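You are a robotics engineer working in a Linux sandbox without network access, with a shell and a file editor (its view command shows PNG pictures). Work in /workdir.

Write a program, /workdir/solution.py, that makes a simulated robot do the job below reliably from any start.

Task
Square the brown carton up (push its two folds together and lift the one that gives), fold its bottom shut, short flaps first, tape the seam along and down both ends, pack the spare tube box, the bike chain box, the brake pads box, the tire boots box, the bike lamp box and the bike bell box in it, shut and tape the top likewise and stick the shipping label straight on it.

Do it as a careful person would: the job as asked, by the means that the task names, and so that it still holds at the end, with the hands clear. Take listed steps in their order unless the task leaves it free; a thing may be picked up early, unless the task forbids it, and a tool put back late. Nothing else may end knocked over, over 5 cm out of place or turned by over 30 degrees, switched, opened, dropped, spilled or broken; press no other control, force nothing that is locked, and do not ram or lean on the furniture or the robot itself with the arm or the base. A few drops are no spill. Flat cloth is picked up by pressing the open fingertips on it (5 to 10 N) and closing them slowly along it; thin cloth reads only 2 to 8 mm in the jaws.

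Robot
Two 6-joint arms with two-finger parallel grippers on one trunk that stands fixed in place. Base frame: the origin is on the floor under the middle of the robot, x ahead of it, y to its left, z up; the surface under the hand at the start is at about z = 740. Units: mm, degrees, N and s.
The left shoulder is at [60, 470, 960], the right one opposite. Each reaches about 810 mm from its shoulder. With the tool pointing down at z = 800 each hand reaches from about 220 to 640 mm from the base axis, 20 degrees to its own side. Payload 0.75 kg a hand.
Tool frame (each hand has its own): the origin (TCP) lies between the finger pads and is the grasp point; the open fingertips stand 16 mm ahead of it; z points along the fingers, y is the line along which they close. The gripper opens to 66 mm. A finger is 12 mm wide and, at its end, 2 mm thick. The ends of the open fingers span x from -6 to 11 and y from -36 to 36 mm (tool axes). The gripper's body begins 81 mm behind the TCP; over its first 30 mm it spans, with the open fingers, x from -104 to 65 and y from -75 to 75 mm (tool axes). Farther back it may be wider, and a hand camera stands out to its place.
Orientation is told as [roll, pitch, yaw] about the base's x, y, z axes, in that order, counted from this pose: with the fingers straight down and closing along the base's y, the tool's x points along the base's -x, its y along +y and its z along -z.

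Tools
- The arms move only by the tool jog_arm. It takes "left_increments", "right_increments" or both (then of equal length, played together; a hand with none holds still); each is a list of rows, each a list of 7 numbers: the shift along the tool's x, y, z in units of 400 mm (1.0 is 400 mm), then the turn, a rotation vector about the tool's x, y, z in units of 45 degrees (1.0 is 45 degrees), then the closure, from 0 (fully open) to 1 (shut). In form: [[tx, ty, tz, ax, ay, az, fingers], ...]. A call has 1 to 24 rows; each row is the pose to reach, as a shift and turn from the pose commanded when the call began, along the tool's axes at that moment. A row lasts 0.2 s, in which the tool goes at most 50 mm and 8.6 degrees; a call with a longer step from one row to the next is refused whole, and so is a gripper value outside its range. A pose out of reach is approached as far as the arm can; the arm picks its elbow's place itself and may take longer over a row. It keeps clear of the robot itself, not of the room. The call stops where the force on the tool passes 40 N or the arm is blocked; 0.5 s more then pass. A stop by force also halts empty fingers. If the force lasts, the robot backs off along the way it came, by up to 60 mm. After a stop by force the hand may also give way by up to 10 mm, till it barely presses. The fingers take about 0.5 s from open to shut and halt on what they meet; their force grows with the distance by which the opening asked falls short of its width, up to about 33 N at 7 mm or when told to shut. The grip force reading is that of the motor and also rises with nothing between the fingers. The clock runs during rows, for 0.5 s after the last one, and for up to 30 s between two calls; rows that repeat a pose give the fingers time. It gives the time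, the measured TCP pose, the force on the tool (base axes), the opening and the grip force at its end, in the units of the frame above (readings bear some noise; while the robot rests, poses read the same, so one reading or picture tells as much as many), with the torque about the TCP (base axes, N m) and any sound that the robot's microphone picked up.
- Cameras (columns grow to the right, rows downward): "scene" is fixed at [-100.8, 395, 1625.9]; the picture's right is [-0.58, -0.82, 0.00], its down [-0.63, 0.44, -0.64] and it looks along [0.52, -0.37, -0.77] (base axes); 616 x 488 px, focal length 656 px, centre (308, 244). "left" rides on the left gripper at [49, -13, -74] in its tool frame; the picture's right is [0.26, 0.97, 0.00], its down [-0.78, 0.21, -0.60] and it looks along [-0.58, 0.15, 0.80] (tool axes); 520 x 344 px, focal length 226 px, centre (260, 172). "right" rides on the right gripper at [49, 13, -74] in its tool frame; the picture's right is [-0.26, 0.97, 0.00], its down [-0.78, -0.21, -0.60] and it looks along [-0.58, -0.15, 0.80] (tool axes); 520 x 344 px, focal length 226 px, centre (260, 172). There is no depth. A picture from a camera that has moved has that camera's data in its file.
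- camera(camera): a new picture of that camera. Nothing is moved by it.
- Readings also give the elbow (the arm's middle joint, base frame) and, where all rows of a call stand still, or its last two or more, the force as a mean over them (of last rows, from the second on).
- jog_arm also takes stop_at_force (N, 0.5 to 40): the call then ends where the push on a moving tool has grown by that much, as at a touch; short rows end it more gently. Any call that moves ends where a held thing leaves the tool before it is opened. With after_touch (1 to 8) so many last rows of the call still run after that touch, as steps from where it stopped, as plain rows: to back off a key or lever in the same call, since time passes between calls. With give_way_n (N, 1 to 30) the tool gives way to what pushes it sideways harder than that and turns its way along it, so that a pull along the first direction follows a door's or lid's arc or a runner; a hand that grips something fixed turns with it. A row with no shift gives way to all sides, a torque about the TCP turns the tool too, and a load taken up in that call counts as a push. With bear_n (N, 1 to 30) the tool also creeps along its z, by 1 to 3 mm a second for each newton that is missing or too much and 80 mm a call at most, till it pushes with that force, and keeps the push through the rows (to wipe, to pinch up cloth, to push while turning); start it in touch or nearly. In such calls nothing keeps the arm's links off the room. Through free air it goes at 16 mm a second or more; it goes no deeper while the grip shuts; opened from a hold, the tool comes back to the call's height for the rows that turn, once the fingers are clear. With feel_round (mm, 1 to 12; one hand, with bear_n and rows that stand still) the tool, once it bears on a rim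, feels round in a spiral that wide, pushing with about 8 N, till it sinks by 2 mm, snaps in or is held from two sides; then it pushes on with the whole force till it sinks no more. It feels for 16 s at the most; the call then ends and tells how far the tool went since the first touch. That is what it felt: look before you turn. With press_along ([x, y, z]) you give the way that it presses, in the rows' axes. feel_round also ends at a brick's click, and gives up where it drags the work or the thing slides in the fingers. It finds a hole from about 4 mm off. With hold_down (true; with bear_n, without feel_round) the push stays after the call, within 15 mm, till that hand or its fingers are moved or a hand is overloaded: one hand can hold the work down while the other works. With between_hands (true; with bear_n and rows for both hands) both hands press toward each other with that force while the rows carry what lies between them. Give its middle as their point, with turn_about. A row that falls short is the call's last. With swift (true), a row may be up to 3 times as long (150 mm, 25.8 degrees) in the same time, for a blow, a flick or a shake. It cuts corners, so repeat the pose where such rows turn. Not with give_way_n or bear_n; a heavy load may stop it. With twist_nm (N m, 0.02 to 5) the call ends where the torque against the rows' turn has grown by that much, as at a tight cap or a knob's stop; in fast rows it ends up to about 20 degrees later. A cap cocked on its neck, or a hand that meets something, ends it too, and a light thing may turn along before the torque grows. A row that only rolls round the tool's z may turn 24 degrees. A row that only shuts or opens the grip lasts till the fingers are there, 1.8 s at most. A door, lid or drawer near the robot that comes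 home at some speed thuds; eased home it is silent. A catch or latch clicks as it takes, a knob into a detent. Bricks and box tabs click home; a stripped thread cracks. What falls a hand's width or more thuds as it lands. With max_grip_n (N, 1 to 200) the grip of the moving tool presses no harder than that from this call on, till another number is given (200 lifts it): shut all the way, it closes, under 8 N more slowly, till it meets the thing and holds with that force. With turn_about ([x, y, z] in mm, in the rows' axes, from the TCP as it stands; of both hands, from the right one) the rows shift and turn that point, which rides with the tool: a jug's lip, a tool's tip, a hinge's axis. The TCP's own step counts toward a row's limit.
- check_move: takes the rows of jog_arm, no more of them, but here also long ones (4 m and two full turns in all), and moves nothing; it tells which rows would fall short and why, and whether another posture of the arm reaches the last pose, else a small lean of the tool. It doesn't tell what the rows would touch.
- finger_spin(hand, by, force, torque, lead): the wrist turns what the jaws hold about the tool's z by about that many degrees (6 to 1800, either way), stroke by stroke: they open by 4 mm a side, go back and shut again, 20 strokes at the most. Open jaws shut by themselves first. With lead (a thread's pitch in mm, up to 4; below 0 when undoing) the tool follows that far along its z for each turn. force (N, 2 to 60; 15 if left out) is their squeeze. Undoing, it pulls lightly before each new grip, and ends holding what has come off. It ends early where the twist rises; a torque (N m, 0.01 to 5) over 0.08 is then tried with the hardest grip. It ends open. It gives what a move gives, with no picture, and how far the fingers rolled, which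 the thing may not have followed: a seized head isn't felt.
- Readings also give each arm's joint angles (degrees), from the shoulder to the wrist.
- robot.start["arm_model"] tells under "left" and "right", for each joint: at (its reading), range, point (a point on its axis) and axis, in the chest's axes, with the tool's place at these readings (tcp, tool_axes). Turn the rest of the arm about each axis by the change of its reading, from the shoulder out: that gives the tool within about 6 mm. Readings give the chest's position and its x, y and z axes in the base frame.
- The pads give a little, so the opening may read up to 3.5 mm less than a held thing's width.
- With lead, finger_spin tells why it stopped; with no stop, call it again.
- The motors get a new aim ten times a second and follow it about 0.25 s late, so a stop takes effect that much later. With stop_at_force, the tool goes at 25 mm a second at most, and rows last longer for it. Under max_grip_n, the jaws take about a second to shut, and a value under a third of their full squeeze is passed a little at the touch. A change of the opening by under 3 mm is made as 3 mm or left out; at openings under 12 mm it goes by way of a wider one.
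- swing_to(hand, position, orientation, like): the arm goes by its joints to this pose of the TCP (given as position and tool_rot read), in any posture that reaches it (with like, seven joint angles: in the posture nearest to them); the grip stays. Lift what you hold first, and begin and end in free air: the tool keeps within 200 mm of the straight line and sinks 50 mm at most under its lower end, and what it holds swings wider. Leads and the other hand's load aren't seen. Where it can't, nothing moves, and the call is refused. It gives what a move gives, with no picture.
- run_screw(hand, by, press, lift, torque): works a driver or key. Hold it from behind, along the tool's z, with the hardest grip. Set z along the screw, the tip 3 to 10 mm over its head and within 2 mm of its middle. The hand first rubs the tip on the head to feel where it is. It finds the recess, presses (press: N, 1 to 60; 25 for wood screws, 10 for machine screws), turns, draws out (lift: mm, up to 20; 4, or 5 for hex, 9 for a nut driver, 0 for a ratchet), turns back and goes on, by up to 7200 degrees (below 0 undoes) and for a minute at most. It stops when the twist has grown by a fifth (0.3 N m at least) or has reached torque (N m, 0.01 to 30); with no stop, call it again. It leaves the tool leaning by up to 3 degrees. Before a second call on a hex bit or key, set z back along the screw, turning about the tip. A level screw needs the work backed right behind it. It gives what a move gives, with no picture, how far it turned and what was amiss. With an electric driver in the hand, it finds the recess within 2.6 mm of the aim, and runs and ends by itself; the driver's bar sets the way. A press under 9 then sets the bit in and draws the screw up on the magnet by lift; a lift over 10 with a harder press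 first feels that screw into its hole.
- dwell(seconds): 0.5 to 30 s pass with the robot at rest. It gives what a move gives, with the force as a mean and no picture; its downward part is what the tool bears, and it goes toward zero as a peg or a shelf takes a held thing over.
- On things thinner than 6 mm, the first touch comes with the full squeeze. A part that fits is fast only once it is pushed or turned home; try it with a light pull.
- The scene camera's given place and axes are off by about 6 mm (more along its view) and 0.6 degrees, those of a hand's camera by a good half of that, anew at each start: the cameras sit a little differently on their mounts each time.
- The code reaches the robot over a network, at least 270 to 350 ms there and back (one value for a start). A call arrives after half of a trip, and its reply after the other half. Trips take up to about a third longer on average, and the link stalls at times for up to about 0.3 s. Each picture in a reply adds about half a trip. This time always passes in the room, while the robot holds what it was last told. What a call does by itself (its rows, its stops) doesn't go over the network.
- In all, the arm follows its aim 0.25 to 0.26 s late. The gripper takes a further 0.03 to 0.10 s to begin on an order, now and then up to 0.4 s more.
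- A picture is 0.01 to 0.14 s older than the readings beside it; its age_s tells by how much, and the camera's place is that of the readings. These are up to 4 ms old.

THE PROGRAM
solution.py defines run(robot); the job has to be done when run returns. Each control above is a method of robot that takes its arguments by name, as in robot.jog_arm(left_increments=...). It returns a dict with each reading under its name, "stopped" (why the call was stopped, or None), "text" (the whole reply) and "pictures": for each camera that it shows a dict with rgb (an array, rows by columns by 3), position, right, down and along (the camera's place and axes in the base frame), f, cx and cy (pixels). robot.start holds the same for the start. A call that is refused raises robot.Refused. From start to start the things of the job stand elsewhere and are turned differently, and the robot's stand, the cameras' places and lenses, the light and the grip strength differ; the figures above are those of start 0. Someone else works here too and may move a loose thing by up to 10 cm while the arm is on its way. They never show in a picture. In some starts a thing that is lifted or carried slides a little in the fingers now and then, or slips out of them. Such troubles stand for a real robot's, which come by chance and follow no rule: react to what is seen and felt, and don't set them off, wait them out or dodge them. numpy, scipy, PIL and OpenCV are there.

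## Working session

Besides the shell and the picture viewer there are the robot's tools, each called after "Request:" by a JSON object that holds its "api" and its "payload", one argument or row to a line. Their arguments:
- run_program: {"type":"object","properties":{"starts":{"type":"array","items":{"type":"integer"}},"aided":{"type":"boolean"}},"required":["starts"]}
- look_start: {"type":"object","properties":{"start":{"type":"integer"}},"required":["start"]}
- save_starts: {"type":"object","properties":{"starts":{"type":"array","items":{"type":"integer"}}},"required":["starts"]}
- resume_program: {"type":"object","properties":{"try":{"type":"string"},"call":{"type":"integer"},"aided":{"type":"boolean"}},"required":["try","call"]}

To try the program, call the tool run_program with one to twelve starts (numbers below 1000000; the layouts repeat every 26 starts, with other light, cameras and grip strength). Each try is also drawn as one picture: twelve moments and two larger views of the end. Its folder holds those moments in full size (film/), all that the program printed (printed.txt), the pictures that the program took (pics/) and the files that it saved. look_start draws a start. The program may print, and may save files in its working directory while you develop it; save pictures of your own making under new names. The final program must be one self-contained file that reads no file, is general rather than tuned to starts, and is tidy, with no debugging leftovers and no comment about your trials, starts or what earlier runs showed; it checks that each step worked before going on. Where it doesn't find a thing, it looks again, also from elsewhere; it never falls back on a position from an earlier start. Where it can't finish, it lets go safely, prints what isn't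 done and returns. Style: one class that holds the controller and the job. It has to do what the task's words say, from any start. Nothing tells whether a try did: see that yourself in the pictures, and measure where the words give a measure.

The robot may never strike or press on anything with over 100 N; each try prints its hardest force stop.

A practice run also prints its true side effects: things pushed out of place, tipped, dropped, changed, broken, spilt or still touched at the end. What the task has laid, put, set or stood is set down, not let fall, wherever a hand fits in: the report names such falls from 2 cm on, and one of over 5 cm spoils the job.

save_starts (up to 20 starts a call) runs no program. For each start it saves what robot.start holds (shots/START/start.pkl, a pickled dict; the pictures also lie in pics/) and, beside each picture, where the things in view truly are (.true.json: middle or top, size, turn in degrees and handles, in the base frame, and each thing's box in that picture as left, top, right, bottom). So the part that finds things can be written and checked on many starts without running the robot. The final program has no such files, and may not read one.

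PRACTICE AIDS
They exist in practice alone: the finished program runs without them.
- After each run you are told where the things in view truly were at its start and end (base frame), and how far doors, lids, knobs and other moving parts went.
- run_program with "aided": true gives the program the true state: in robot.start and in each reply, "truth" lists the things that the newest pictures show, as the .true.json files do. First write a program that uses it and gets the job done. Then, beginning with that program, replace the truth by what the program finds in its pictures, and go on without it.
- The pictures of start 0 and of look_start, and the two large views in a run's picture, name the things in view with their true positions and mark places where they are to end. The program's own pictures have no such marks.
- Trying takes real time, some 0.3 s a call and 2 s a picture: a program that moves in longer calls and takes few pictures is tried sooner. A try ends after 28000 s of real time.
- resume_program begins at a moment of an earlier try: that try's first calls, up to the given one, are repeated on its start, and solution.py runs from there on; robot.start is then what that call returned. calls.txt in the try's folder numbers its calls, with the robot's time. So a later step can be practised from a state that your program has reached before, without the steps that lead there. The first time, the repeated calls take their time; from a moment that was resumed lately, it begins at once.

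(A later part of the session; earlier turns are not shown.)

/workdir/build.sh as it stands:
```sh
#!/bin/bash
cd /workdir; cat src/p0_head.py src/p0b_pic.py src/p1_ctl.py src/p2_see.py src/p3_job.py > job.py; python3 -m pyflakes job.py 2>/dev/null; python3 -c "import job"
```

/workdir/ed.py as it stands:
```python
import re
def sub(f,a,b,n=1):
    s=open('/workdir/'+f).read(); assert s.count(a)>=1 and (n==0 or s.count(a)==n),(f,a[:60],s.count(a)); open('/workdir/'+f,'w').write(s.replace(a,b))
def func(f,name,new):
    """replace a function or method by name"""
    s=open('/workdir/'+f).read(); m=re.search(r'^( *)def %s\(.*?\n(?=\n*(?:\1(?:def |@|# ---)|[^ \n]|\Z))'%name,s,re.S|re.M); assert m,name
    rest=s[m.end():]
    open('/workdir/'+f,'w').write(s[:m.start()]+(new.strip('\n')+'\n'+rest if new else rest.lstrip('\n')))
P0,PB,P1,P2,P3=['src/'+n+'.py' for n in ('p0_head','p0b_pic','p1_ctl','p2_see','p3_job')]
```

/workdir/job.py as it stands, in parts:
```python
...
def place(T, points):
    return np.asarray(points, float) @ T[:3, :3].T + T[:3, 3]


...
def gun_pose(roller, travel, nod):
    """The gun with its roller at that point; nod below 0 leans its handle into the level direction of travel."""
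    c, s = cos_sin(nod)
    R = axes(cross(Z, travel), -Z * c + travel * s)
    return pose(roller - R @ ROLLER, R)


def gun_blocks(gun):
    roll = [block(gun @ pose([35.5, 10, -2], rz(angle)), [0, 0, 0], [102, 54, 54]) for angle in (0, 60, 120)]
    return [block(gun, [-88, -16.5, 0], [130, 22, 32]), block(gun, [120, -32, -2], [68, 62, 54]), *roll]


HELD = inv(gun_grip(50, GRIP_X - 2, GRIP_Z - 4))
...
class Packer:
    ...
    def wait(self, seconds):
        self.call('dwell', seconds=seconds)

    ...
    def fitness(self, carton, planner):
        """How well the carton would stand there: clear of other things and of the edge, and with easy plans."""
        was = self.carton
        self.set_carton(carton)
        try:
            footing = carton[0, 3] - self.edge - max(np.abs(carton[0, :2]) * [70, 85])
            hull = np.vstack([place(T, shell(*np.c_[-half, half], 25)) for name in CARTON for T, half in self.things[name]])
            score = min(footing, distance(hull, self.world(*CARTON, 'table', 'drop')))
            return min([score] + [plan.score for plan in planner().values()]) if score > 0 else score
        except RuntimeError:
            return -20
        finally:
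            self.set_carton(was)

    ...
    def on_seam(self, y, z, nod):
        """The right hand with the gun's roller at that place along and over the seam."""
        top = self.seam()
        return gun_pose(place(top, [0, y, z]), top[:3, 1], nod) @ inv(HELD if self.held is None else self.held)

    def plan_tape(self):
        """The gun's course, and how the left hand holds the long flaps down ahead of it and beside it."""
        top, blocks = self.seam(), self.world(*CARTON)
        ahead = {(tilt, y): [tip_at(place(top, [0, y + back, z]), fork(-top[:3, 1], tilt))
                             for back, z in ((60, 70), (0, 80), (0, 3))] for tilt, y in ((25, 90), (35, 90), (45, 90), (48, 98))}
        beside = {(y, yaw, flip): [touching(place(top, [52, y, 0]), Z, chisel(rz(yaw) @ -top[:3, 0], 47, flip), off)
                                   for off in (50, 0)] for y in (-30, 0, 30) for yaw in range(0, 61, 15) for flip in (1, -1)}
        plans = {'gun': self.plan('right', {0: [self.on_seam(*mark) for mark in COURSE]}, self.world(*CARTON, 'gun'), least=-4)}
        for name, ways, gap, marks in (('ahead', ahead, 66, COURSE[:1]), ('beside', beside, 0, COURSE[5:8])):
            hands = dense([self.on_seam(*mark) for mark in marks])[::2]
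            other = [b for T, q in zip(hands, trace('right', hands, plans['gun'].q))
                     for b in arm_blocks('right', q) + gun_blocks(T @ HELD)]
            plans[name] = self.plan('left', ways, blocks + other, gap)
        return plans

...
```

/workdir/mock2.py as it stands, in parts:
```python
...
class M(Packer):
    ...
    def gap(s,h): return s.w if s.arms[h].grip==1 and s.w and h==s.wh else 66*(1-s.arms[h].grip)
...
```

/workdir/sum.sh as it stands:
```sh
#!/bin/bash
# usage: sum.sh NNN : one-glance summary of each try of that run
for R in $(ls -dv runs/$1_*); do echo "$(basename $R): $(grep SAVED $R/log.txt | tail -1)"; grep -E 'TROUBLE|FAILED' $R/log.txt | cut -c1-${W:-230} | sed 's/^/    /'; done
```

Request:
{"api": "resume_program", "payload": {
  "try": "runs/074_start8",
  "call": 181,
  "aided": true
}}

```text
start 8: the program ran to its end; ended at 2780 s after 867 calls; force stops 1, the hardest at 52 N; side effects: none; picture: runs/076_start8/film.png
truly, at the start (base frame, mm): brown carton middle [392.0, 97.0, 742.0], turned -65.0 degrees; spare tube box middle [538.0, 418.0, 760.0], turned 4.0 degrees; brown carton inside top [352.0, 78.0, 823.0], turned -65.0 degrees; bike chain box middle [565.0, 260.0, 752.0], turned 13.0 degrees; brake pads box middle [389.0, 413.0, 751.0], turned 4.0 degrees; tire boots box middle [453.0, 308.0, 751.0], turned -2.0 degrees; bike lamp box middle [294.0, 437.0, 757.0], turned -124.0 degrees; bike bell box middle [319.0, 303.0, 759.0], turned -91.0 degrees; shipping label middle [377.0, -475.0, 815.0], turned -85.0 degrees; brown carton back bottom flap middle [377.0, -86.0, 751.0], turned to 0.0 degrees (shut 90.0, open 0.0); brown carton back wall middle [460.0, -48.0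, 751.0], turned to 178.0 degrees (shut 90.0, open 0.0); brown carton front bottom flap middle [309.0, 58.0, 742.0], turned to 0.0 degrees (shut 90.0, open 0.0); brown carton left bottom flap middle [298.0, 92.0, 748.0], turned to 0.0 degrees (shut 90.0, open 0.0); brown carton left wall middle [377.0, 129.0, 748.0], turned to 2.0 degrees (shut 90.0, open 0.0); brown carton back top flap middle [543.0, -9.0, 751.0], turned to 0.0 degrees (shut 90.0, open 0.0); brown carton front top flap middle [475.0, 136.0, 742.0], turned to 0.0 degrees (shut 90.0, open 0.0)
truly, at the end (base frame, mm): brown carton middle [345.0, -170.0, 792.0], turned 136.0 degrees; shipping label middle [378.0, -134.0, 845.0], turned 45.0 degrees; label feeder middle [403.0, -472.0, 777.0], turned -85.0 degrees; brown carton front top flap middle [373.0, -140.0, 843.0], turned to 90.3 degrees (shut 90.0, open 0.0); brown carton left top flap middle [455.0, -163.0, 839.0], turned to 90.0 degrees (shut 90.0, open 0.0); red tape gun middle [487.0, -324.0, 769.0], turned -5.0 degrees; brown carton left wall middle [485.0, -190.0, 792.0], turned to 88.4 degrees (shut 90.0, open 0.0); brown carton back top flap middle [427.0, -78.0, 843.0], turned to 90.2 degrees (shut 90.0, open 0.0); brown carton right top flap middle [346.0, -56.0, 839.0], turned to 90.0 degrees (shut 90.0, open 0.0)
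truly, parts that move: brown carton back bottom flap turns from 90 (shut) to 0 (open) degrees: 0 at the start, -2.3 to 90.7 on the way, 90 at the end; brown carton back wall turns from 90 (shut) to 0 (open) degrees: 178 at the start, 89.8 to 178 on the way, 91.6 at the end; brown carton front bottom flap turns from 90 (shut) to 0 (open) degrees: 0 at the start, -1.1 to 90.6 on the way, 90 at the end; brown carton left bottom flap turns from 90 (shut) to 0 (open) degrees: 0 at the start, 0 to 158.8 on the way, 89.7 at the end; brown carton left wall turns from 90 (shut) to 0 (open) degrees: 2 at the start, 2 to 90.2 on the way, 88.4 at the end; brown carton back top flap turns from 90 (shut) to 0 (open) degrees: 0 at the start, -78.5 to 90.3 on the way, 90.2 at the end; brown carton front top flap turns from 90 (shut) to 0 (open) degrees: 0 at the start, -77.2 to 90.3 on the way, 90.3 at the end; brown carton right bottom flap turns from 90 (shut) to 0 (open) degrees: -0 at the start, -0 to 162.3 on the way, 89.7 at the end
```

```bash
cd /workdir && ./sum.sh 076 && grep -E 'shows|stuck|SAVED' runs/076_start8/log.txt | cut -c1-160 | head -70
```

```text
076_start8: SAVED check call 1048 t 2777 real 2745
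    TROUBLE 627 a move was cut short (stopped in row 5 (left hand): the force on the tool passed its limit at 52 N (the readings are from after the stop); the command ['stow', 'move_box', 'set_down', 'go']
    TROUBLE 849 the left arm finds no free way ['seal', 'tape', 'plan_tape', 'plan']
SAVED shut1 call 275 t 789 real 262
   fit share_of<take_gun shows 0.94 [9819]
SAVED tape1 call 376 t 1080 real 654
SAVED over call 465 t 1304 real 872
SAVED open call 530 t 1491 real 1062
   fit share_of<move_box shows 0.30 [11754]
SAVED chain call 553 t 1545 real 1121
   fit share_of<move_box shows 0.40 [12986]
SAVED pads call 574 t 1600 real 1182
   fit share_of<move_box shows 0.43 [15791]
SAVED tube call 593 t 1648 real 1236
   fit share_of<move_box shows 0.66 [12782]
SAVED bell call 615 t 1702 real 1296
   fit share_of<move_box shows 0.37 [10298]
SAVED lamp call 653 t 1786 real 1376
   fit share_of<move_box shows 0.20 [8662]
SAVED boots call 672 t 1834 real 1425
SAVED look call 678 t 1846 real 1435
SAVED shut2 call 803 t 2198 real 1849
   fit share_of<take_gun shows 0.92 [9686]
   fit share_of<take_gun shows 0.93 [9687]
SAVED tape2 call 958 t 2594 real 2429
SAVED label call 1038 t 2761 real 2729
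   fit check_label stuck 0.88 [-0.5 -0.1 -0.5]
SAVED check call 1048 t 2777 real 2745
```

View /workdir/runs/076_start8/film.png

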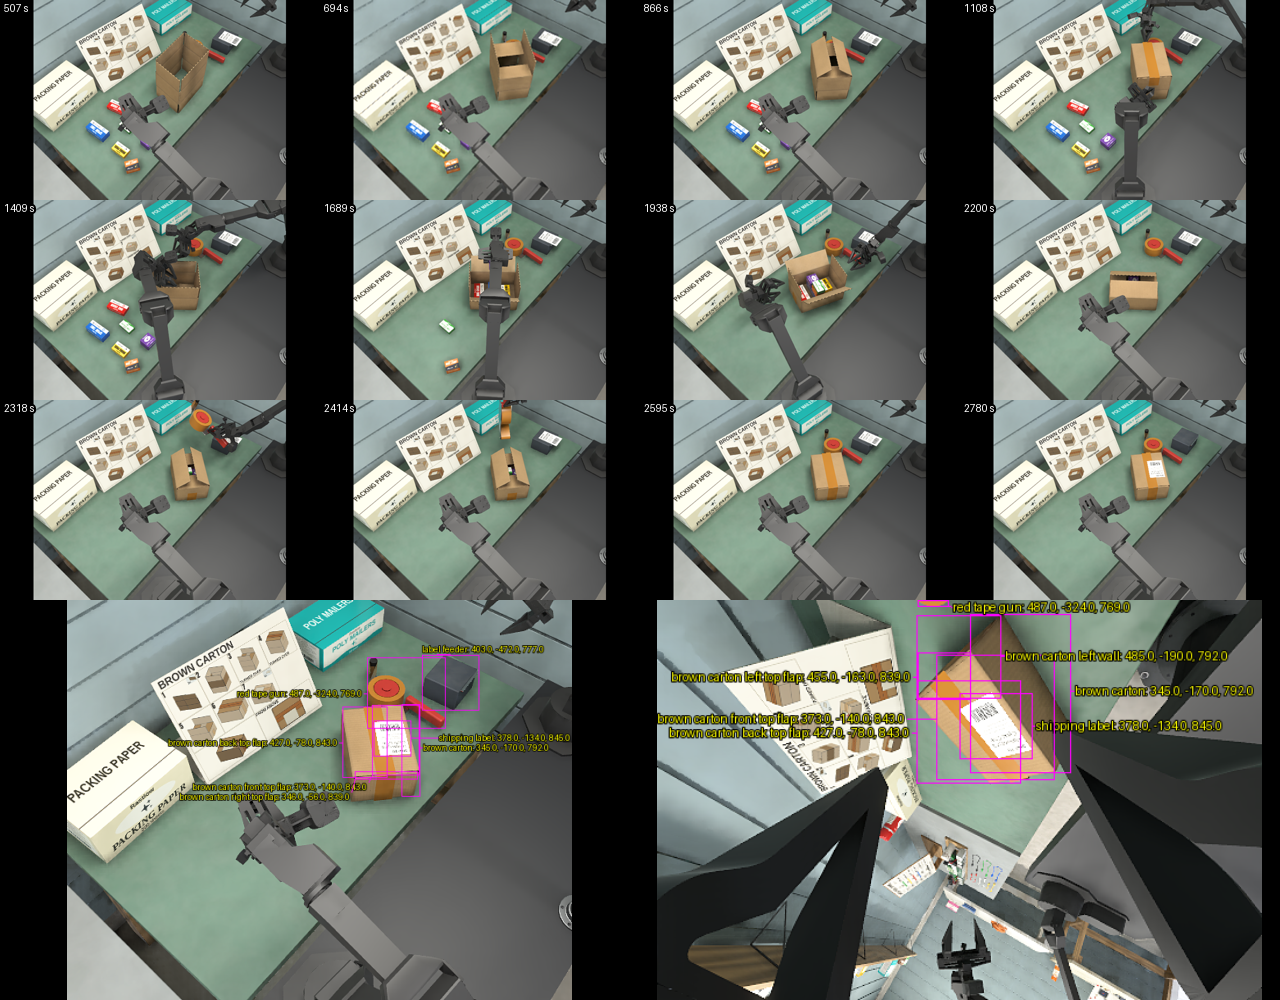

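```bash
cd /workdir && awk '/== tube/,/SAVED boots/' runs/076_start8/log.txt | cut -c1-170 | grep -v '^   fit' | head -130
```

```text
== tube
#575 set_grip l[365 -36 946]e[-1 0 -2]F[4 -3 -4]
#576 bend l[373 -11 1038]e[1 0 -3]F[1 -3 -5]
#577 bend l[512 423 843]e[0 0 -1]F[10 -2 -2]
  true spare tube box off [1.1 1. ] -0.1 z 760.0 tilt 0
#579 hover l[534 425 795]e[0 1 0]F[-7 2 3]
  true spare tube box off [2.3 1.1] -0.7 z 760.0 tilt 0
#581 move_box l[533 426 759]e[0 2 -1]F[1 0 3]
#582 move_box l[531 425 757]e[-2 1 -3]F[-5 0 3]g49.0
#583 move_box l[533 426 848]e[0 1 -2]F[2 0 -8]g49.0
#584 bend l[409 13 1041]e[-1 0 0]F[-8 11 -7]g49.0
#585 bend l[407 14 950]e[-1 -1 0]F[-4 6 -2]g49.0
#587 set_down l[407 14 792]e[-2 -1 1]F[0 1 2]g49.0
#588 set_down l[407 14 768]e[-2 -1 1]F[1 -1 2]g49.0
#589 set_down l[407 13 767]e[-2 -2 0]F[1 -2 4]g58.0
#590 set_down l[407 15 793]e[-2 0 -3]F[1 -1 -6]g58.0
#591 move_box l[407 15 824]e[-1 0 -3]F[1 -2 -6]g58.0
#593 move_box l[406 14 948]e[-2 -1 -2]F[1 -1 -4]g58.0
  in spare tube box [ 4.5 -0.5 -1. ] 1 0 [744.0, 784.0]
  in bike chain box [-0.8  6.7 -1. ] 1 0 [747.0, 771.0]
  in brake pads box [-0.4 -1.9 -1. ] 1 0 [747.0, 769.0]
SAVED tube call 593 t 1648 real 1236
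== bell
#594 set_grip l[406 14 950]e[-2 -1 0]F[1 0 -4]
#595 bend l[345 203 938]e[0 1 0]F[5 -7 -1]
#596 bend l[317 267 932]e[-1 2 0]F[5 -7 0]
#597 bend l[315 290 836]e[0 1 -1]F[0 -1 3]
  true bike bell box off [-0.3  0.4] 1.5 z 759.0 tilt 0
#599 hover l[313 311 792]e[-1 0 -1]F[0 -2 4]
  true bike bell box off [-0.6  0.9] 2.3 z 759.0 tilt 0
#601 move_box l[314 311 757]e[0 1 -1]F[0 -1 3]
#602 move_box l[314 312 756]e[0 2 -2]F[4 -3 3]g50.9
#603 move_box l[315 311 849]e[1 1 1]F[1 -1 -7]g50.9
#604 bend l[339 287 925]e[1 1 0]F[2 0 -5]g50.9
#605 bend l[420 54 1005]e[0 -1 1]F[-7 9 -4]g50.9
#606 bend l[432 -15 1042]e[0 -2 3]F[-6 11 -5]g50.9
#607 bend l[429 -13 951]e[-1 -2 2]F[0 0 2]g50.9
#609 set_down l[429 -13 832]e[-1 -2 3]F[1 -2 4]g50.9
#610 set_down l[429 -12 807]e[-1 -2 3]F[1 -1 3]g50.9
#611 set_down l[429 -11 804]e[-1 -1 -1]F[-3 4 2]g59.8
#612 set_down l[430 -11 832]e[-1 0 -2]F[3 -2 -6]g59.8
#613 move_box l[430 -10 862]e[-1 0 -3]F[2 -2 -5]g59.8
#615 move_box l[430 -12 946]e[0 -1 -3]F[1 -2 -6]g59.8
  in spare tube box [ 4.5 -0.5 -1. ] 1 0 [744.0, 784.0]
  in bike chain box [-0.8  6.7 -1. ] 1 0 [747.0, 771.0]
  in brake pads box [-0.4 -1.9 -1. ] 1 0 [747.0, 769.0]
  in bike bell box [-0.3 -1.2 -1. ] 0 0 [784.0, 822.0]
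SAVED bell call 615 t 1702 real 1296
== lamp
#616 set_grip l[430 -13 949]e[-1 -2 0]F[10 -13 0]
#617 bend l[409 12 1008]e[-2 -1 -4]F[8 -11 2]
#618 bend l[383 397 874]e[1 -1 0]F[7 -2 -1]
#619 bend l[299 458 842]e[0 -1 0]F[6 -1 -2]
  true bike lamp box off [-0.4 -0. ] -0.1 z 757.0 tilt 0
#621 hover l[284 438 788]e[-1 0 -2]F[0 0 3]
  true bike lamp box off [-0.7  0. ] -0.1 z 757.0 tilt 0
#623 move_box l[283 437 754]e[-2 -1 -1]F[1 0 5]
#624 move_box l[283 437 753]e[-2 -1 -2]F[0 0 1]g43.8
#625 move_box l[286 438 813]e[0 0 0]F[1 1 1]g20.7
#626 set_down l[281 438 778]e[-4 0 -2]F[1 0 4]
#627 set_down l[282 437 775]e[0 0 0]F[0 0 7]
TROUBLE 627 a move was cut short (stopped in row 5 (left hand): the force on the tool passed its limit at 52 N (the readings are from after the stop); the command ['stow'
  see 628 trouble kbf=90 ktf=-45 kw=91 ltf=0 lw=88 rtf=0 off [-0.4 -0.3  0.3 -1.4] 0.7
#629 retreat l[282 437 776]e[-1 0 1]F[2 0 -2] r[302 -377 1091]e[-2 -2 1]F[0 0 -1]
#630 bend l[303 373 1094]e[-1 -2 4]F[1 -2 -4]
  carton [400.5  23.4 844. ] from expected [-0.4 -0.9] 0.0
  true kbf=90 ktf=-45 kw=91 ftf=-45 ltf=0 lw=88 rtf=0 off [ 0.1  0.8  0.4 -1.3] 0.7 | seen skew 0.8 [ -0.2   1.5 -42.2 -41.6]
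#635 set_grip l[303 374 1096]e[-1 -1 6]F[3 -2 1]
#636 bend l[298 459 840]e[-1 1 -1]F[0 0 3]
  true bike lamp box off [-0.2 -1.1] 0.8 z 757.0 tilt 0
#638 hover l[285 437 789]e[-1 0 -1]F[1 1 4]
  true bike lamp box off [-0.6 -0.5] 0.6 z 757.0 tilt 0
#640 move_box l[284 435 754]e[-2 -1 -1]F[2 0 4]
#641 move_box l[283 436 753]e[-3 -1 -2]F[-1 0 4]g43.9
#642 move_box l[286 437 846]e[0 0 1]F[1 0 -6]g43.9
#643 bend l[421 155 974]e[-1 -1 0]F[-7 6 -4]g43.9
#644 bend l[383 45 1016]e[0 1 2]F[-8 11 -5]g43.9
#645 bend l[388 38 947]e[0 1 1]F[-2 2 0]g43.9
#647 set_down l[388 37 828]e[0 -1 2]F[1 -1 2]g43.9
#648 set_down l[388 37 803]e[0 -1 2]F[1 0 3]g43.9
#649 set_down l[388 38 801]e[0 0 -1]F[-2 4 3]g52.9
#650 set_down l[387 39 830]e[-1 1 -2]F[1 -2 -4]g52.9
#651 move_box l[388 38 860]e[0 0 -2]F[2 -1 -6]g52.9
#653 move_box l[389 38 944]e[1 0 -2]F[2 -2 -4]g52.9
  in spare tube box [ 4.1  0.3 -1. ] 1 0 [744.0, 784.0]
  in bike chain box [-1.2  7.6 -1. ] 1 0 [747.0, 771.0]
  in brake pads box [-0.9 -1.  -1. ] 1 0 [747.0, 769.0]
  in bike lamp box [-1.2  0.4 -1.5] -1 0 [784.0, 819.0]
  in bike bell box [-0.7 -0.4 -1. ] 0 0 [784.0, 822.0]
SAVED lamp call 653 t 1786 real 1376
== boots
#654 set_grip l[389 37 948]e[1 -1 3]F[10 -14 2]
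#655 bend l[457 302 942]e[0 -1 0]F[10 -4 0]
#656 bend l[427 316 838]e[0 0 -1]F[1 0 3]
  true tire boots box off [0.6 0.5] 0.4 z 751.0 tilt 0
#658 hover l[451 313 784]e[0 -1 0]F[-6 3 3]
  true tire boots box off [-0.   0.8] 1.5 z 751.0 tilt 0
#660 move_box l[451 313 748]e[0 -1 -1]F[1 -1 4]
#661 move_box l[450 314 747]e[-1 1 -2]F[-6 1 3]g38.9
#662 move_box l[451 314 840]e[0 0 1]F[1 0 -6]g38.9
#663 bend l[522 156 1015]e[1 -1 1]F[3 -1 -5]g38.9
#664 bend l[385 42 942]e[0 0 3]F[-8 12 -4]g38.9
#666 set_down l[385 40 858]e[0 -2 3]F[0 -1 3]g38.9
#667 set_down l[385 41 832]e[0 -1 2]F[1 0 3]g38.9
#668 set_down l[385 41 830]e[0 -1 0]F[-3 2 2]g47.9
#669 set_down l[385 42 858]e[0 0 -3]F[2 -2 -6]g47.9
#670 move_box l[384 42 888]e[-1 1 -3]F[2 -2 -6]g47.9
#672 move_box l[384 42 938]e[-1 0 -2]F[2 -2 -4]g47.9
  in spare tube box [ 4.1  0.3 -1. ] 1 0 [744.0, 784.0]
  in bike chain box [-1.2  7.6 -1. ] 1 0 [747.0, 771.0]
  in brake pads box [-0.9 -1.  -1. ] 1 0 [747.0, 769.0]
  in tire boots box [ 2.4  0.2 -1. ] 0 0 [819.0, 841.0]
  in bike lamp box [-1.2  0.4 -1.5] -1 0 [784.0, 819.0]
  in bike bell box [-0.7 -0.4 -1. ] 0 0 [784.0, 822.0]
SAVED boots call 672 t 1834 real 1425
```

```bash
cd /workdir && awk '/== tape2/,/SAVED tape2/' runs/076_start8/log.txt | cut -c1-170 | grep -E 'at |plans|TROUBLE|gun|carton' | head -60; grep -n -A8 'STOWAGE =' src/p0_head.py; grep -n -A4 'BOXES =' src/p0_head.py
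```

```text
   fit carton_stays<approach stays 0.60 [ 0.  0. 72.]
  plans carry<slide_for {'left': ((45, 1), 19), 'right': ((-30, -1), 18)}
   fit locate<match_carton 0 0.66 [ 0.7 -0.3  1.2]
   fit match_card<match_carton card 0.70 [-0.1 -0.1  0.2  2.3  0.   0.  -0.4  1.6]
  carton [ 400.6 -105.4  844. ] from expected [ 0.6 -0.4] 1.4
  at 400,-105,46 = 14
   fit locate<see_gun 0 0.64 [ 0.1 -0.1 -0. ]
  true red tape gun off [0.1 1.3] -0.1 z 769.0 tilt 0
   fit share_of<take_gun shows 0.92 [9686]
#846 take_gun r[459 -336 754]e[0 0 -1]F[-7 -3 5]g21.8
   fit look_at_gun<take_gun held 0.47 [-4.6 -0.5 -1.  11.2 -0.5]
TROUBLE 849 the left arm finds no free way ['seal', 'tape', 'plan_tape', 'plan']
  see 850 trouble ktf=53 ftf=53 off [-0.3  1.1  0.9 -1.4] 0.9 gun [ 2.1  0.1 -3. ] -1.5
#851 retreat l[301 375 1091]e[-2 -1 1]F[4 -1 3] roller[-74 -341 150]g21.8 T0.39
#855 put_gun_back r[460 -335 754]e[0 1 -1]F[-3 -1 3]g55.8
   fit locate<see_gun 0 0.69 [-0.3  1.6  0.3]
  true red tape gun off [0.2 0.7] -0.3 z 769.0 tilt 0
   fit locate<match_carton 0 0.68 [ 0.1  0.1 -0.2]
   fit match_card<match_carton card 0.69 [-0.1 -0.   0.1  2.3  0.   0.  -0.1  0.2]
  carton [ 400.5 -105.3  844. ] from expected [-0.   0.1] -0.0
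  at 400,-105,46 = 15
   fit locate<see_gun 0 0.67 [-0.4  0.  -0. ]
  true red tape gun off [0.6 0.6] -0.3 z 769.0 tilt 0
   fit share_of<take_gun shows 0.93 [9687]
#879 take_gun r[459 -334 754]e[0 0 -1]F[-7 -3 5]g21.9
   fit look_at_gun<take_gun held 0.52 [-3.7 -0.1 -0.  10.1 -0.3]
   fit carton_stays<confirm_carton stays 0.70 [  0.   -0.1 119. ]
   fit look_at_gun<tape held 0.49 [-4.3  0.3  0.2 10.5 -0.4]
   fit look_at_gun<tape held 0.45 [-1.6  0.2  1.3 10.3  0.7]
#945 put_gun_back r[459 -335 755]e[0 0 0]F[-4 -3 3]g55.8
   fit locate<see_gun 0 0.67 [4.2 1.6 0.9]
  true red tape gun off [-0.7  1.4] -0.2 z 769.0 tilt 0
   fit locate<match_carton 0 0.73 [-0.1  0.4  0.1]
   fit match_card<match_carton card 0.77 [-0.3  0.   0.1  2.5  0.   0.   0.3  0.8]
  carton [ 400.1 -104.9  844. ] from expected [-0.4  0.4] 0.2
64:STOWAGE = {'bike chain box': (14, 66, -96), 'brake pads box': (20, -64, -96), 'spare tube box': (8, 0, -99),
65-           'bike bell box': (42, 0, -59), 'bike lamp box': (-23, 0, -59), 'tire boots box': (-28, 0, -24)}
66-
67-# Colours in the plane of log(red / green) and log(blue / green): direction and its spread, least and most distance.
68-PAINTS = {'table': (-142, 24, 0.13, 0.37), 'card': (-60, 16, 0.25, 0.62), 'orange': (-58, 17, 0.6, 9),
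69-          'red': (-5, 22, 0.3, 9), 'yellow': (-88, 12, 0.28, 9), 'green': (-135, 22, 0.42, 9), 'blue': (133, 24, 0.3, 9),
70-          'purple': (60, 22, 0.3, 9), 'white': (0, 181, 0, 0.12)}
71-CARD = ('card', 'orange')
72-TABLE_TINT, CARD_TINT, CASTS = (-0.19, -0.15), (0.19, -0.33), np.linspace(-0.2, 0.2, 41)
59:BOXES = {'spare tube box': (105, 50, 40), 'bike chain box': (100, 52, 24), 'brake pads box': (75, 45, 22),
60-         'tire boots box': (70, 40, 22), 'bike lamp box': (60, 45, 35), 'bike bell box': (55, 52, 38)}
61-BOX_PAINTS = dict(zip(BOXES, ('blue', 'red', 'yellow', 'green', 'orange', 'purple')))
62-# Where each box goes, in this order: across and along the carton, and what it stands on, from the rim. Flat boxes
63-# lie at the ends and the rest in the middle, so that the short flaps can swing far in.
```

```bash
cd /workdir && cat src/p1_ctl.py
```

```text
class Packer:
    """The controller of both arms, their eyes, and the job."""

    def __init__(self, robot):
        self.robot = robot
        self.reading = robot.start
        self.sounds = []
        self.arms = {h: SimpleNamespace(offset=np.zeros(6), q=self.joints(h), sent=self.read_pose(h), play=np.zeros(6),
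                                        grip=0.0, push=np.zeros(3), contact=TIP, load=None, cargo=None, adrift=False)
                     for h in HANDS}
        self.things = {'table': [block(np.eye(4), [500, 0, TABLE - 50], [2000, 2000, 100])],
                       'platform': [block(np.eye(4), [0, 0, 735], [350, 1200, 204])]}
        self.mounts, self.casts = {camera: np.zeros(6) for camera in (*HANDS, 'scene')}, {}
        self.boxes, self.packed = {}, {}
        self.flat = self.carton = self.doubt = self.label = self.pinch = None
        self.gun = self.gun_home = self.held = self.rack = None
        self.opened, self.skew, self.depth, self.flaps = 0, 0, WALL + FLAP, np.zeros(4)

    # ---------------------------------------------------------------------------------------------- controller

    def call(self, name, **arguments):
        reply = getattr(self.robot, name)(**arguments)
        if 'left_position' in reply:
            self.reading = reply
        if reply.get('heard'):
            self.sounds.append(str(reply['heard']))
        return reply

    def heard(self, sound):
        return ' '.join(self.sounds).count(sound)

    def wait(self, seconds):
        self.call('dwell', seconds=seconds)

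    def joints(self, hand):
        return np.delete(self.reading[hand + '_joint angles'], 2)

    def read_pose(self, hand):
        R = Rotation.from_euler('xyz', self.reading[hand + '_tool_rot'], degrees=True).as_matrix()
        return pose(self.reading[hand + '_position'], R @ DOWN)

    def gap(self, hand):
        return self.reading[hand + '_finger_gap']

    def where(self, hand):
        """Where the tool truly is."""
        q = self.joints(hand)
        return forward(hand, q + self.arms[hand].offset) @ inv(forward(hand, q)) @ self.read_pose(hand)

    def aim(self, hand):
        """Where the tool is meant to be."""
        return forward(hand, self.arms[hand].q)

    def lag(self, hand):
        return (self.aim(hand) - self.where(hand))[:3, 3]

    def order(self, hand, q, play, push):
        """The joint angles to ask for, so that the soft arm comes to q and pushes with that force."""
        arm = self.arms[hand]
        forces = [(push, arm.contact)] + ([(9.81 * arm.load[0] * Z, arm.load[1])] if arm.load else [])
        return q - arm.offset - SAG * own_weight(hand, q) + PLAY * play + YIELD * torques(hand, q, forces)

    def go(self, paths=None, speed=30, rate=6, push=None, grip=None, rows=1, hold=0, **options):
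        """Moves the hands together along their paths, at most speed mm and rate degrees a row.

        push gives the force that a hand is to reach on the way, grip its closure. A stop raises an error, unless
        stop_at_force asks for it; then the result is True.
        """
        paths = {h: list(p) if isinstance(p, list) else [p] for h, p in (paths or {}).items()}
        push, grip = push or {}, grip or {}
        for hand in (*push, *grip):
            paths.setdefault(hand, [self.aim(hand)])
        legs = max(map(len, paths.values()))
        paths = {h: [self.aim(h)] + p + p[-1:] * (legs - len(p)) for h, p in paths.items()}
        poses = {h: [] for h in paths}
        for i in range(legs):
            ends = [p[i:i + 2] for p in paths.values()]
            n = max(rows, *(stretch(A, B, speed, rate) for A, B in ends))
            for hand, (A, B) in zip(paths, ends):
                poses[hand] += between(A, B, n)
        return self.follow({h: trace(h, p, self.arms[h].q) for h, p in poses.items()}, push, grip, hold, options)

    def set_grip(self, closure, *hands):
        """Opens or shuts empty fingers."""
        grip = {hand: closure for hand in hands or HANDS if self.arms[hand].grip != closure}
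        if grip:
            self.go(grip=grip, hold=3)

    def bend(self, hand, q, speed=25):
        """Goes straight in the joints to q, easing in and out, at about speed mm a row."""
        start = self.arms[hand].q
        shares = (1 - np.cos(np.linspace(0, np.pi, math.ceil(sweep(q - start) / speed) + 3)[1:])) / 2
        self.follow({hand: start + np.outer(shares, q - start)}, {}, {}, 0, {})

    def follow(self, angles, push, grip, hold, options):
        steps = {h: self.steps(h, a, push.get(h), hold) for h, a in angles.items()}
        for i in reversed(range(max(map(len, steps.values())))):
            ends = {h: (s[i - 1][0] if i else self.arms[h].sent, s[i][0]) for h, s in steps.items()}
            n = max(stretch(A, B, 45, 8) for A, B in ends.values())
            for hand, some in steps.items():
                some[i:i + 1] = [(T, *some[i][1:]) for T in between(*ends[hand], n)]
        for hand, closure in grip.items():
            self.arms[hand].grip = closure
        while any(steps.values()):
            if self.send({h: s[:24] for h, s in steps.items()}, options):
                return True
            steps = {h: s[24:] for h, s in steps.items()}
        return False

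    def steps(self, hand, angles, push, hold):
        arm = self.arms[hand]
        if angles is None or spare_range(angles - arm.offset) < 0.5:
            raise RuntimeError(f'the {hand} arm cannot follow its path')
        change = 0 if push is None else push - arm.push
        steps, last, play = [], arm.q, arm.play
        for i, q in enumerate(angles):
            last, play = q, np.clip(play + (q - last) / 0.25, -1, 1)
            force = arm.push + change * (i + 1) / len(angles)
            steps.append((forward(hand, self.order(hand, q, play, force)), q, play, force))
        return steps + steps[-1:] * hold

    def send(self, steps, options):
        increments = {}
        for hand, some in steps.items():
            arm = self.arms[hand]
            moves = [inv(arm.sent) @ step[0] for step in some]
            increments[hand + '_increments'] = [
                [*map(float, M[:3, 3] / 400), *map(float, rotvec(M[:3, :3]) / 45), float(arm.grip)] for M in moves]
        reply = self.call('jog_arm', **increments, **options)
        for hand, some in steps.items():
            arm = self.arms[hand]
            arm.sent, arm.q, arm.play, arm.push = some[-1]
        if reply['stopped'] or any('out of reach' in key for key in reply):
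            short = max(norm(self.where(hand)[:3, 3] - self.aim(hand)[:3, 3]) for hand in steps)
            for hand in steps:
                self.halted(hand)
            if 'stop_at_force' not in options and (reply['stopped'] or short > 20):
                raise RuntimeError(f"a move was cut short ({reply['stopped'] or 'out of reach'})")
        return bool(reply['stopped'])

    def halted(self, hand):
        """After a stop, the arm's command is only guessed from its posture, until a swing sets it anew."""
        arm = self.arms[hand]
        arm.q, arm.play, arm.push, arm.adrift = self.joints(hand) + arm.offset, np.zeros(6), np.zeros(3), True
        arm.sent = forward(hand, self.order(hand, arm.q, arm.play, arm.push))

    def swing(self, hand, q):
        """Goes straight in the joints to q in short swings; unlike rows, these can pass a straight wrist."""
        arm = self.arms[hand]
        arm.play, arm.push = np.clip(arm.play + (q - arm.q) / 0.25, -1, 1), np.zeros(3)
        for goal in np.linspace(arm.q, q, int(sweep(q - arm.q) / 90) + 2)[1:]:
            asked = self.order(hand, goal, arm.play, arm.push)
            T = forward(hand, asked)
            angles = Rotation.from_matrix(T[:3, :3] @ DOWN).as_euler('xyz', degrees=True)
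            try:
                reply = self.call('swing_to', hand=hand, position=T[:3, 3].tolist(), orientation=angles.tolist(),
                                  like=np.insert(asked, 2, 0).tolist())
            except self.robot.Refused:
                self.bend(hand, goal, 8)
                continue
            arm.sent, arm.q, arm.adrift = T, goal, False
            if reply['stopped']:
                self.halted(hand)
                raise RuntimeError(f"a swing was cut short ({reply['stopped']})")

    # ------------------------------------------------------------------------------------------------ planning

    def world(self, *without):
        return [b for name, blocks in self.things.items() if name not in without for b in blocks]

    def other_arm(self, hand):
        other = HANDS[hand == 'left']
        held = gun_blocks(self.aim(other) @ self.held) if other == 'right' and self.held is not None else []
        return arm_blocks(other, self.arms[other].q) + held

    def room(self, hand, q, blocks, gap=0, bare=0):
        """How far the hand, its cargo and the forearm keep from the blocks."""
        T, points, _ = chain(hand, q)
        shape, cargo = hand_shape(hand, gap, bare), self.arms[hand].cargo
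        if cargo is not None:
            shape = np.vstack([shape, cargo])
        near = [b for b in blocks if distance(place(T, [[0, 0, -80]]), [b]) < 300]
        return min(distance(place(T, shape), near), distance(np.linspace(points[2], points[3], 8), blocks) - 32)

    def plan(self, hand, ways, blocks, gap=0, bare=25, here=False, enough=20, least=0):
        """Of the ways ({key: path}) the one with most ease and room: its key, path, first posture and score."""
        arm, options = self.arms[hand], []
        for key, path in ways.items():
            poses = dense(path)
            for q in [arm.q] if here else inverse(hand, path[0]):
                angles = trace(hand, poses, q)
                spare = least if angles is None else ease(angles - arm.offset)
                if spare > least:
                    options.append((min(spare, enough) + spare / 50 - np.abs(angles[0] - arm.q).sum() / 300, key, angles))
        best = None
        for bound, key, angles in sorted(options, key=lambda option: -option[0]):
            if best and bound < best.score:
                break
            score = bound
            for q in angles[::-1]:
                score = min(score, 1.5 * self.room(hand, q, blocks, gap, bare) + bound / 50)
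                if score < (best.score if best else least - 3):
                    break
            else:
                best = SimpleNamespace(key=key, path=ways[key], q=angles[0], score=score)
        if not best:
            raise RuntimeError(f'the {hand} arm finds no free way')
        return best

    def route(self, hand, start, goal):
        """Postures between which the arm can swing straight from start to goal, well clear of all things."""
        blocks, gap = self.world() + self.other_arm(hand), 10 * round(self.gap(hand) / 10)
        ends = [(p, self.room(hand, p, blocks, gap)) for p in (start, goal)]
        chance = np.random.default_rng(0)

        @functools.lru_cache(None)
        def free(a, b, wanted):
            return all(self.room(hand, p, blocks, gap) > min(wanted, *(room - 3 + sweep(p - q) / 12 for q, room in ends))
                       for p in np.linspace(a, b, math.ceil(sweep(np.subtract(b, a)) / 35) + 2))

        def exits(q, wanted):
            back = -forward(hand, q)[:3, 2]
            firsts = [[q]] + [[q, nudged(hand, q, by)] for by in (90 * Z, 70 * back, 50 * (back + Z))]
            changes = [[-out, -by, -by / 4, 0, 0, 0] for by, out in ((12, 0), (25, 0), (25, 20), (40, 0), (50, 30))]
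            changes += list(chance.normal([-5, -25, -5, 0, 0, 0], [20, 15, 15, 30, 30, 30], (6, 6)))
            ways = firsts + [way + [way[-1] + change] for way in firsts for change in changes]
            ways = [[tuple(np.clip(p, RANGE[:, 0] + 8, RANGE[:, 1] - 8)) if i else tuple(p) for i, p in enumerate(way)]
                    for way in ways]
            return [way for way in ways if all(free(a, b, wanted) for a, b in zip(way, way[1:]))]

        for wanted in (25, 12, 12, 6, 6):
            if free(tuple(start), tuple(goal), wanted):
                return [goal]
            routes = [out + back[::-1] for out, back in itertools.product(exits(start, wanted), exits(goal, wanted))]
            for stops in sorted(routes, key=lambda r: sum(map(sweep, np.diff(r, axis=0))) + 60 * len(r))[:600]:
                if all(free(a, b, wanted) for a, b in zip(stops, stops[1:])):
                    return np.array(stops[1:])
        raise RuntimeError(f'the {hand} arm finds no way through the air')

    def travel(self, hand, q):
        """Brings the arm through free air to the posture q."""
        arm = self.arms[hand]
        if sweep(q - arm.q) < 1:
            return
        for stop in self.route(hand, arm.q, q):
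            line = np.linspace(arm.q, stop, 60)
            for straight, part in itertools.groupby(line, lambda p: abs(p[4] - arm.offset[4]) < 10):
                (self.swing if straight else self.bend)(hand, list(part)[-1])
        if arm.adrift:
            self.swing(hand, q)

    def park(self, *hands):
        """Takes the hands aside, where they watch the middle of the table, and opens them if they are empty."""
        for hand in hands or HANDS:
            self.travel(hand, WATCH)
            if self.arms[hand].cargo is None:
                self.set_grip(0, hand)

    def face(self, hand, point, sights, far):
        """A shot of a point along one of the lines of sight, past the hand's open fingers."""
        gaze, ways = axes([-0.33, 0.09 * SIDE[hand], 0.94], X), {}
        for (i, sight), roll in itertools.product(enumerate(sights), range(0, 360, 20)):
            R = axes(sight, X + 0.01 * Y) @ rz(roll) @ gaze.T
            ways[i, roll] = [pose(point - far * unit(sight) - R @ [49, -13 * SIDE[hand], -74], R)]
        plan = self.plan(hand, ways, self.world() + self.other_arm(hand), 66, 0, enough=30, least=8)
        self.set_grip(0, hand)
        self.travel(hand, plan.q)
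        return self.shoot(hand)

    def both(self, plans):
        """Brings both hands to the start of their plans; where one is in the other's way, it goes first."""
        for order in (HANDS, HANDS[::-1]):
            first, second = order
            if self.room(first, plans[first].q, self.other_arm(first)) > 30:
                break
        else:
            self.park(second)
        self.travel(first, plans[first].q)
        self.travel(second, plans[second].q)
```

```bash
cd /workdir && cat > /tmp/e.py <<'EOF'
from ed import *
sub(P3,"""        except RuntimeError:
            if self.gap('left') > 10 and not alike""","""        except RuntimeError:
            self.wait(2)
            if self.gap('left') > 10 and not alike""")
sub(P3,"""        return gun_pose(place(top, [0, y, z]), top[:3, 1], nod) @ inv(HELD if self.held is None else self.held)
""","""        return gun_pose(place(top, [0, y, z]), top[:3, 1], nod) @ inv(self.gun_in_hand())

    def gun_in_hand(self):
        return HELD if self.held is None else self.held
""")
sub(P3,"gun_blocks(T @ HELD)]","gun_blocks(T @ self.gun_in_hand())]")
EOF
PYTHONPATH=. python3 /tmp/e.py && ./build.sh && echo '{"tries":3}' > cfg.json && timeout 500 python3 mock2.py 8 2>&1 | tail -22 | cut -c1-150
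```

```text
8 118s 715 calls |square ma 19/19 pu 19/19 |tip ca 11/9 |shut1 @400,-36,0=4 fo 4/10 ca 19/19 @400,-105,50=19 fo 19/19 |tape1 @400,-105,50=12 |over ca 
```

Request:
{"api": "run_program", "payload": {
  "starts": [1,2,3,4,5,7,9,10,11,12,13,21],
  "aided": true
}}

```text
start 1: the program ran to its end; ended at 2795 s after 1011 calls; force stops 0; side effects: none; picture: runs/077_start1/film.png
truly, at the start (base frame, mm): brown carton middle [387.0, 29.0, 742.0], turned -106.0 degrees; spare tube box middle [579.0, 356.0, 760.0], turned -11.0 degrees; brown carton inside top [344.0, 41.0, 823.0], turned -106.0 degrees; bike chain box middle [540.0, 231.0, 752.0], turned 12.0 degrees; brake pads box middle [439.0, 336.0, 751.0], turned 14.0 degrees; tire boots box middle [422.0, 253.0, 751.0], turned -18.0 degrees; bike lamp box middle [343.0, 391.0, 757.0], turned -71.0 degrees; shipping label middle [459.0, -549.0, 815.0], turned -89.0 degrees; brown carton back wall middle [344.0, -125.0, 751.0], turned to 178.0 degrees (shut 90.0, open 0.0); brown carton left wall middle [396.0, 63.0, 748.0], turned to 2.0 degrees (shut 90.0, open 0.0); brown carton back bottom flap middle [256.0, -100.0, 751.0], turned to 0.0 degrees (shut 90.0, open 0.0); brown carton front bottom flap middle [299.0, 54.0, 742.0], turned to 0.0 degrees (shut 90.0, open 0.0); brown carton left bottom flap middle [312.0, 87.0, 748.0], turned to 0.0 degrees (shut 90.0, open 0.0); brown carton back top flap middle [432.0, -149.0, 751.0], turned to 0.0 degrees (shut 90.0, open 0.0); brown carton front top flap middle [475.0, 4.0, 742.0], turned to 0.0 degrees (shut 90.0, open 0.0); brown carton left top flap middle [481.0, 39.0, 748.0], turned to 0.0 degrees (shut 90.0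, open 0.0)
truly, at the end (base frame, mm): brown carton middle [343.0, -183.0, 792.0], turned 137.0 degrees; shipping label middle [378.0, -147.0, 845.0], turned 47.0 degrees; brown carton front top flap middle [370.0, -153.0, 843.0], turned to 90.3 degrees (shut 90.0, open 0.0); red tape gun middle [409.0, -367.0, 769.0], turned 9.0 degrees; brown carton left top flap middle [452.0, -174.0, 839.0], turned to 90.0 degrees (shut 90.0, open 0.0); brown carton left wall middle [483.0, -201.0, 792.0], turned to 88.6 degrees (shut 90.0, open 0.0); brown carton right top flap middle [342.0, -69.0, 839.0], turned to 90.0 degrees (shut 90.0, open 0.0); brown carton back top flap middle [424.0, -90.0, 843.0], turned to 90.2 degrees (shut 90.0, open 0.0); label feeder middle [485.0, -548.0, 777.0], turned -89.0 degrees
truly, parts that move: brown carton back wall turns from 90 (shut) to 0 (open) degrees: 178 at the start, 45 to 178 on the way, 91.4 at the end; brown carton left wall turns from 90 (shut) to 0 (open) degrees: 2 at the start, 2 to 135 on the way, 88.6 at the end; brown carton back bottom flap turns from 90 (shut) to 0 (open) degrees: 0 at the start, -2.1 to 90.7 on the way, 90.3 at the end; brown carton front bottom flap turns from 90 (shut) to 0 (open) degrees: 0 at the start, 0 to 90.6 on the way, 90 at the end; brown carton left bottom flap turns from 90 (shut) to 0 (open) degrees: 0 at the start, 0 to 157.6 on the way, 89.7 at the end; brown carton back top flap turns from 90 (shut) to 0 (open) degrees: 0 at the start, -78.5 to 90.3 on the way, 90.2 at the end; brown carton front top flap turns from 90 (shut) to 0 (open) degrees: 0 at the start, -77.3 to 90.3 on the way, 90.3 at the end; brown carton left top flap turns from 90 (shut) to 0 (open) degrees: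 0 at the start, 0 to 146 on the way, 90 at the end

start 2: the program ran to its end; ended at 2929 s after 1064 calls; force stops 0; side effects: none; picture: runs/077_start2/film.png
truly, at the start (base frame, mm): brown carton middle [499.0, 24.0, 742.0], turned -86.0 degrees; spare tube box middle [568.0, 375.0, 760.0], turned 6.0 degrees; brown carton inside top [454.0, 21.0, 823.0], turned -86.0 degrees; bike chain box middle [515.0, 221.0, 752.0], turned -5.0 degrees; brake pads box middle [411.0, 313.0, 751.0], turned -2.0 degrees; tire boots box middle [411.0, 242.0, 751.0], turned 4.0 degrees; bike lamp box middle [323.0, 349.0, 757.0], turned -101.0 degrees; bike bell box middle [319.0, 261.0, 759.0], turned -88.0 degrees; shipping label middle [473.0, -516.0, 815.0], turned -128.0 degrees; brown carton front bottom flap middle [408.0, 18.0, 742.0], turned to 0.0 degrees (shut 90.0, open 0.0); brown carton back bottom flap middle [418.0, -142.0, 751.0], turned to 0.0 degrees (shut 90.0, open 0.0); brown carton left bottom flap middle [409.0, 53.0, 748.0], turned to 0.0 degrees (shut 90.0, open 0.0); brown carton back wall middle [510.0, -135.0, 751.0], turned to 178.0 degrees (shut 90.0, open 0.0); brown carton left wall middle [496.0, 59.0, 748.0], turned to 2.0 degrees (shut 90.0, open 0.0); brown carton left top flap middle [584.0, 65.0, 748.0], turned to 0.0 degrees (shut 90.0, open 0.0); brown carton front top flap middle [590.0, 30.0, 742.0], turned to 0.0 degrees (shut 90.0, open 0.0)
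truly, at the end (base frame, mm): brown carton middle [346.0, -185.0, 792.0], turned 138.0 degrees; shipping label middle [382.0, -148.0, 845.0], turned 50.0 degrees; brown carton front top flap middle [374.0, -155.0, 843.0], turned to 90.3 degrees (shut 90.0, open 0.0); brown carton left top flap middle [456.0, -175.0, 839.0], turned to 90.0 degrees (shut 90.0, open 0.0); red tape gun middle [477.0, -329.0, 769.0], turned 20.0 degrees; brown carton left wall middle [486.0, -202.0, 792.0], turned to 88.5 degrees (shut 90.0, open 0.0); label feeder middle [494.0, -532.0, 777.0], turned -128.0 degrees; brown carton right top flap middle [344.0, -71.0, 839.0], turned to 90.0 degrees (shut 90.0, open 0.0); brown carton back top flap middle [426.0, -91.0, 843.0], turned to 90.2 degrees (shut 90.0, open 0.0)
truly, parts that move: brown carton front bottom flap turns from 90 (shut) to 0 (open) degrees: 0 at the start, 0 to 90.5 on the way, 90.2 at the end; brown carton back bottom flap turns from 90 (shut) to 0 (open) degrees: 0 at the start, -5.1 to 90.7 on the way, 90.3 at the end; brown carton left bottom flap turns from 90 (shut) to 0 (open) degrees: 0 at the start, 0 to 157.5 on the way, 90 at the end; brown carton back wall turns from 90 (shut) to 0 (open) degrees: 178 at the start, 45 to 178 on the way, 91.5 at the end; brown carton left wall turns from 90 (shut) to 0 (open) degrees: 2 at the start, 2 to 135 on the way, 88.5 at the end; brown carton left top flap turns from 90 (shut) to 0 (open) degrees: 0 at the start, 0 to 146 on the way, 90 at the end; brown carton front top flap turns from 90 (shut) to 0 (open) degrees: 0 at the start, -77.8 to 90.3 on the way, 90.3 at the end; brown carton back top flap turns from 90 (shut) to 0 (open) degrees: 0 at the start, -78.2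 to 90.3 on the way, 90.2 at the end

start 3: the program ran to its end; ended at 2467 s after 919 calls; force stops 0; side effects: none; picture: runs/077_start3/film.png
truly, at the start (base frame, mm): brown carton middle [452.0, 58.0, 742.0], turned -75.0 degrees; spare tube box middle [645.0, 327.0, 760.0], turned -7.0 degrees; brown carton inside top [409.0, 47.0, 823.0], turned -75.0 degrees; bike chain box middle [656.0, 207.0, 752.0], turned 18.0 degrees; brake pads box middle [525.0, 395.0, 751.0], turned -23.0 degrees; tire boots box middle [481.0, 231.0, 751.0], turned 8.0 degrees; bike lamp box middle [384.0, 389.0, 757.0], turned -96.0 degrees; bike bell box middle [376.0, 255.0, 759.0], turned -101.0 degrees; shipping label middle [599.0, -524.0, 815.0], turned -119.0 degrees; brown carton front bottom flap middle [364.0, 35.0, 742.0], turned to 0.0 degrees (shut 90.0, open 0.0); brown carton left bottom flap middle [358.0, 70.0, 748.0], turned to 0.0 degrees (shut 90.0, open 0.0); brown carton back bottom flap middle [405.0, -120.0, 751.0], turned to 0.0 degrees (shut 90.0, open 0.0); brown carton left wall middle [443.0, 92.0, 748.0], turned to 2.0 degrees (shut 90.0, open 0.0); brown carton back wall middle [493.0, -96.0, 751.0], turned to 178.0 degrees (shut 90.0, open 0.0); brown carton left top flap middle [527.0, 115.0, 748.0], turned to 0.0 degrees (shut 90.0, open 0.0); brown carton front top flap middle [540.0, 82.0, 742.0], turned to 0.0 degrees (shut 90.0, open 0.0)
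truly, at the end (base frame, mm): brown carton middle [353.0, -181.0, 792.0], turned 137.0 degrees; shipping label middle [387.0, -145.0, 845.0], turned 46.0 degrees; brown carton front top flap middle [381.0, -151.0, 843.0], turned to 90.3 degrees (shut 90.0, open 0.0); brown carton left top flap middle [462.0, -173.0, 839.0], turned to 90.0 degrees (shut 90.0, open 0.0); brown carton left wall middle [493.0, -200.0, 792.0], turned to 88.0 degrees (shut 90.0, open 0.0); brown carton right top flap middle [353.0, -66.0, 839.0], turned to 90.0 degrees (shut 90.0, open 0.0); brown carton back top flap middle [434.0, -88.0, 843.0], turned to 90.2 degrees (shut 90.0, open 0.0); red tape gun middle [536.0, -355.0, 769.0], turned 5.0 degrees
truly, parts that move: brown carton front bottom flap turns from 90 (shut) to 0 (open) degrees: 0 at the start, 0 to 90.7 on the way, 90.1 at the end; brown carton left bottom flap turns from 90 (shut) to 0 (open) degrees: 0 at the start, 0 to 164.7 on the way, 89.7 at the end; brown carton back bottom flap turns from 90 (shut) to 0 (open) degrees: 0 at the start, -1.8 to 90.6 on the way, 90.1 at the end; brown carton left wall turns from 90 (shut) to 0 (open) degrees: 2 at the start, 2 to 135 on the way, 88 at the end; brown carton back wall turns from 90 (shut) to 0 (open) degrees: 178 at the start, 45 to 178 on the way, 92 at the end; brown carton left top flap turns from 90 (shut) to 0 (open) degrees: 0 at the start, 0 to 146 on the way, 90 at the end; brown carton front top flap turns from 90 (shut) to 0 (open) degrees: 0 at the start, -76.9 to 90.3 on the way, 90.3 at the end; brown carton right bottom flap turns from 90 (shut) to 0 (open) degrees: -0 at the start, -0 to 161 on the way, 89.7 at the end

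start 4: the program ran to its end; ended at 2657 s after 993 calls; force stops 0; side effects: none; picture: runs/077_start4/film.png
truly, at the start (base frame, mm): brown carton middle [486.0, 43.0, 742.0], turned -85.0 degrees; spare tube box middle [721.0, 306.0, 760.0], turned -12.0 degrees; brown carton inside top [442.0, 39.0, 823.0], turned -85.0 degrees; bike chain box middle [664.0, 187.0, 752.0], turned -4.0 degrees; brake pads box middle [533.0, 357.0, 751.0], turned -25.0 degrees; tire boots box middle [552.0, 239.0, 751.0], turned -11.0 degrees; bike lamp box middle [391.0, 391.0, 757.0], turned -92.0 degrees; bike bell box middle [413.0, 225.0, 759.0], turned -100.0 degrees; shipping label middle [520.0, -547.0, 815.0], turned -79.0 degrees; brown carton back bottom flap middle [411.0, -125.0, 751.0], turned to 0.0 degrees (shut 90.0, open 0.0); brown carton front bottom flap middle [396.0, 34.0, 742.0], turned to 0.0 degrees (shut 90.0, open 0.0); brown carton left bottom flap middle [396.0, 70.0, 748.0], turned to 0.0 degrees (shut 90.0, open 0.0); brown carton back wall middle [502.0, -116.0, 751.0], turned to 178.0 degrees (shut 90.0, open 0.0); brown carton left wall middle [483.0, 78.0, 748.0], turned to 2.0 degrees (shut 90.0, open 0.0); brown carton back top flap middle [593.0, -108.0, 751.0], turned to 0.0 degrees (shut 90.0, open 0.0); brown carton front top flap middle [577.0, 52.0, 742.0], turned to 0.0 degrees (shut 90.0, open 0.0)
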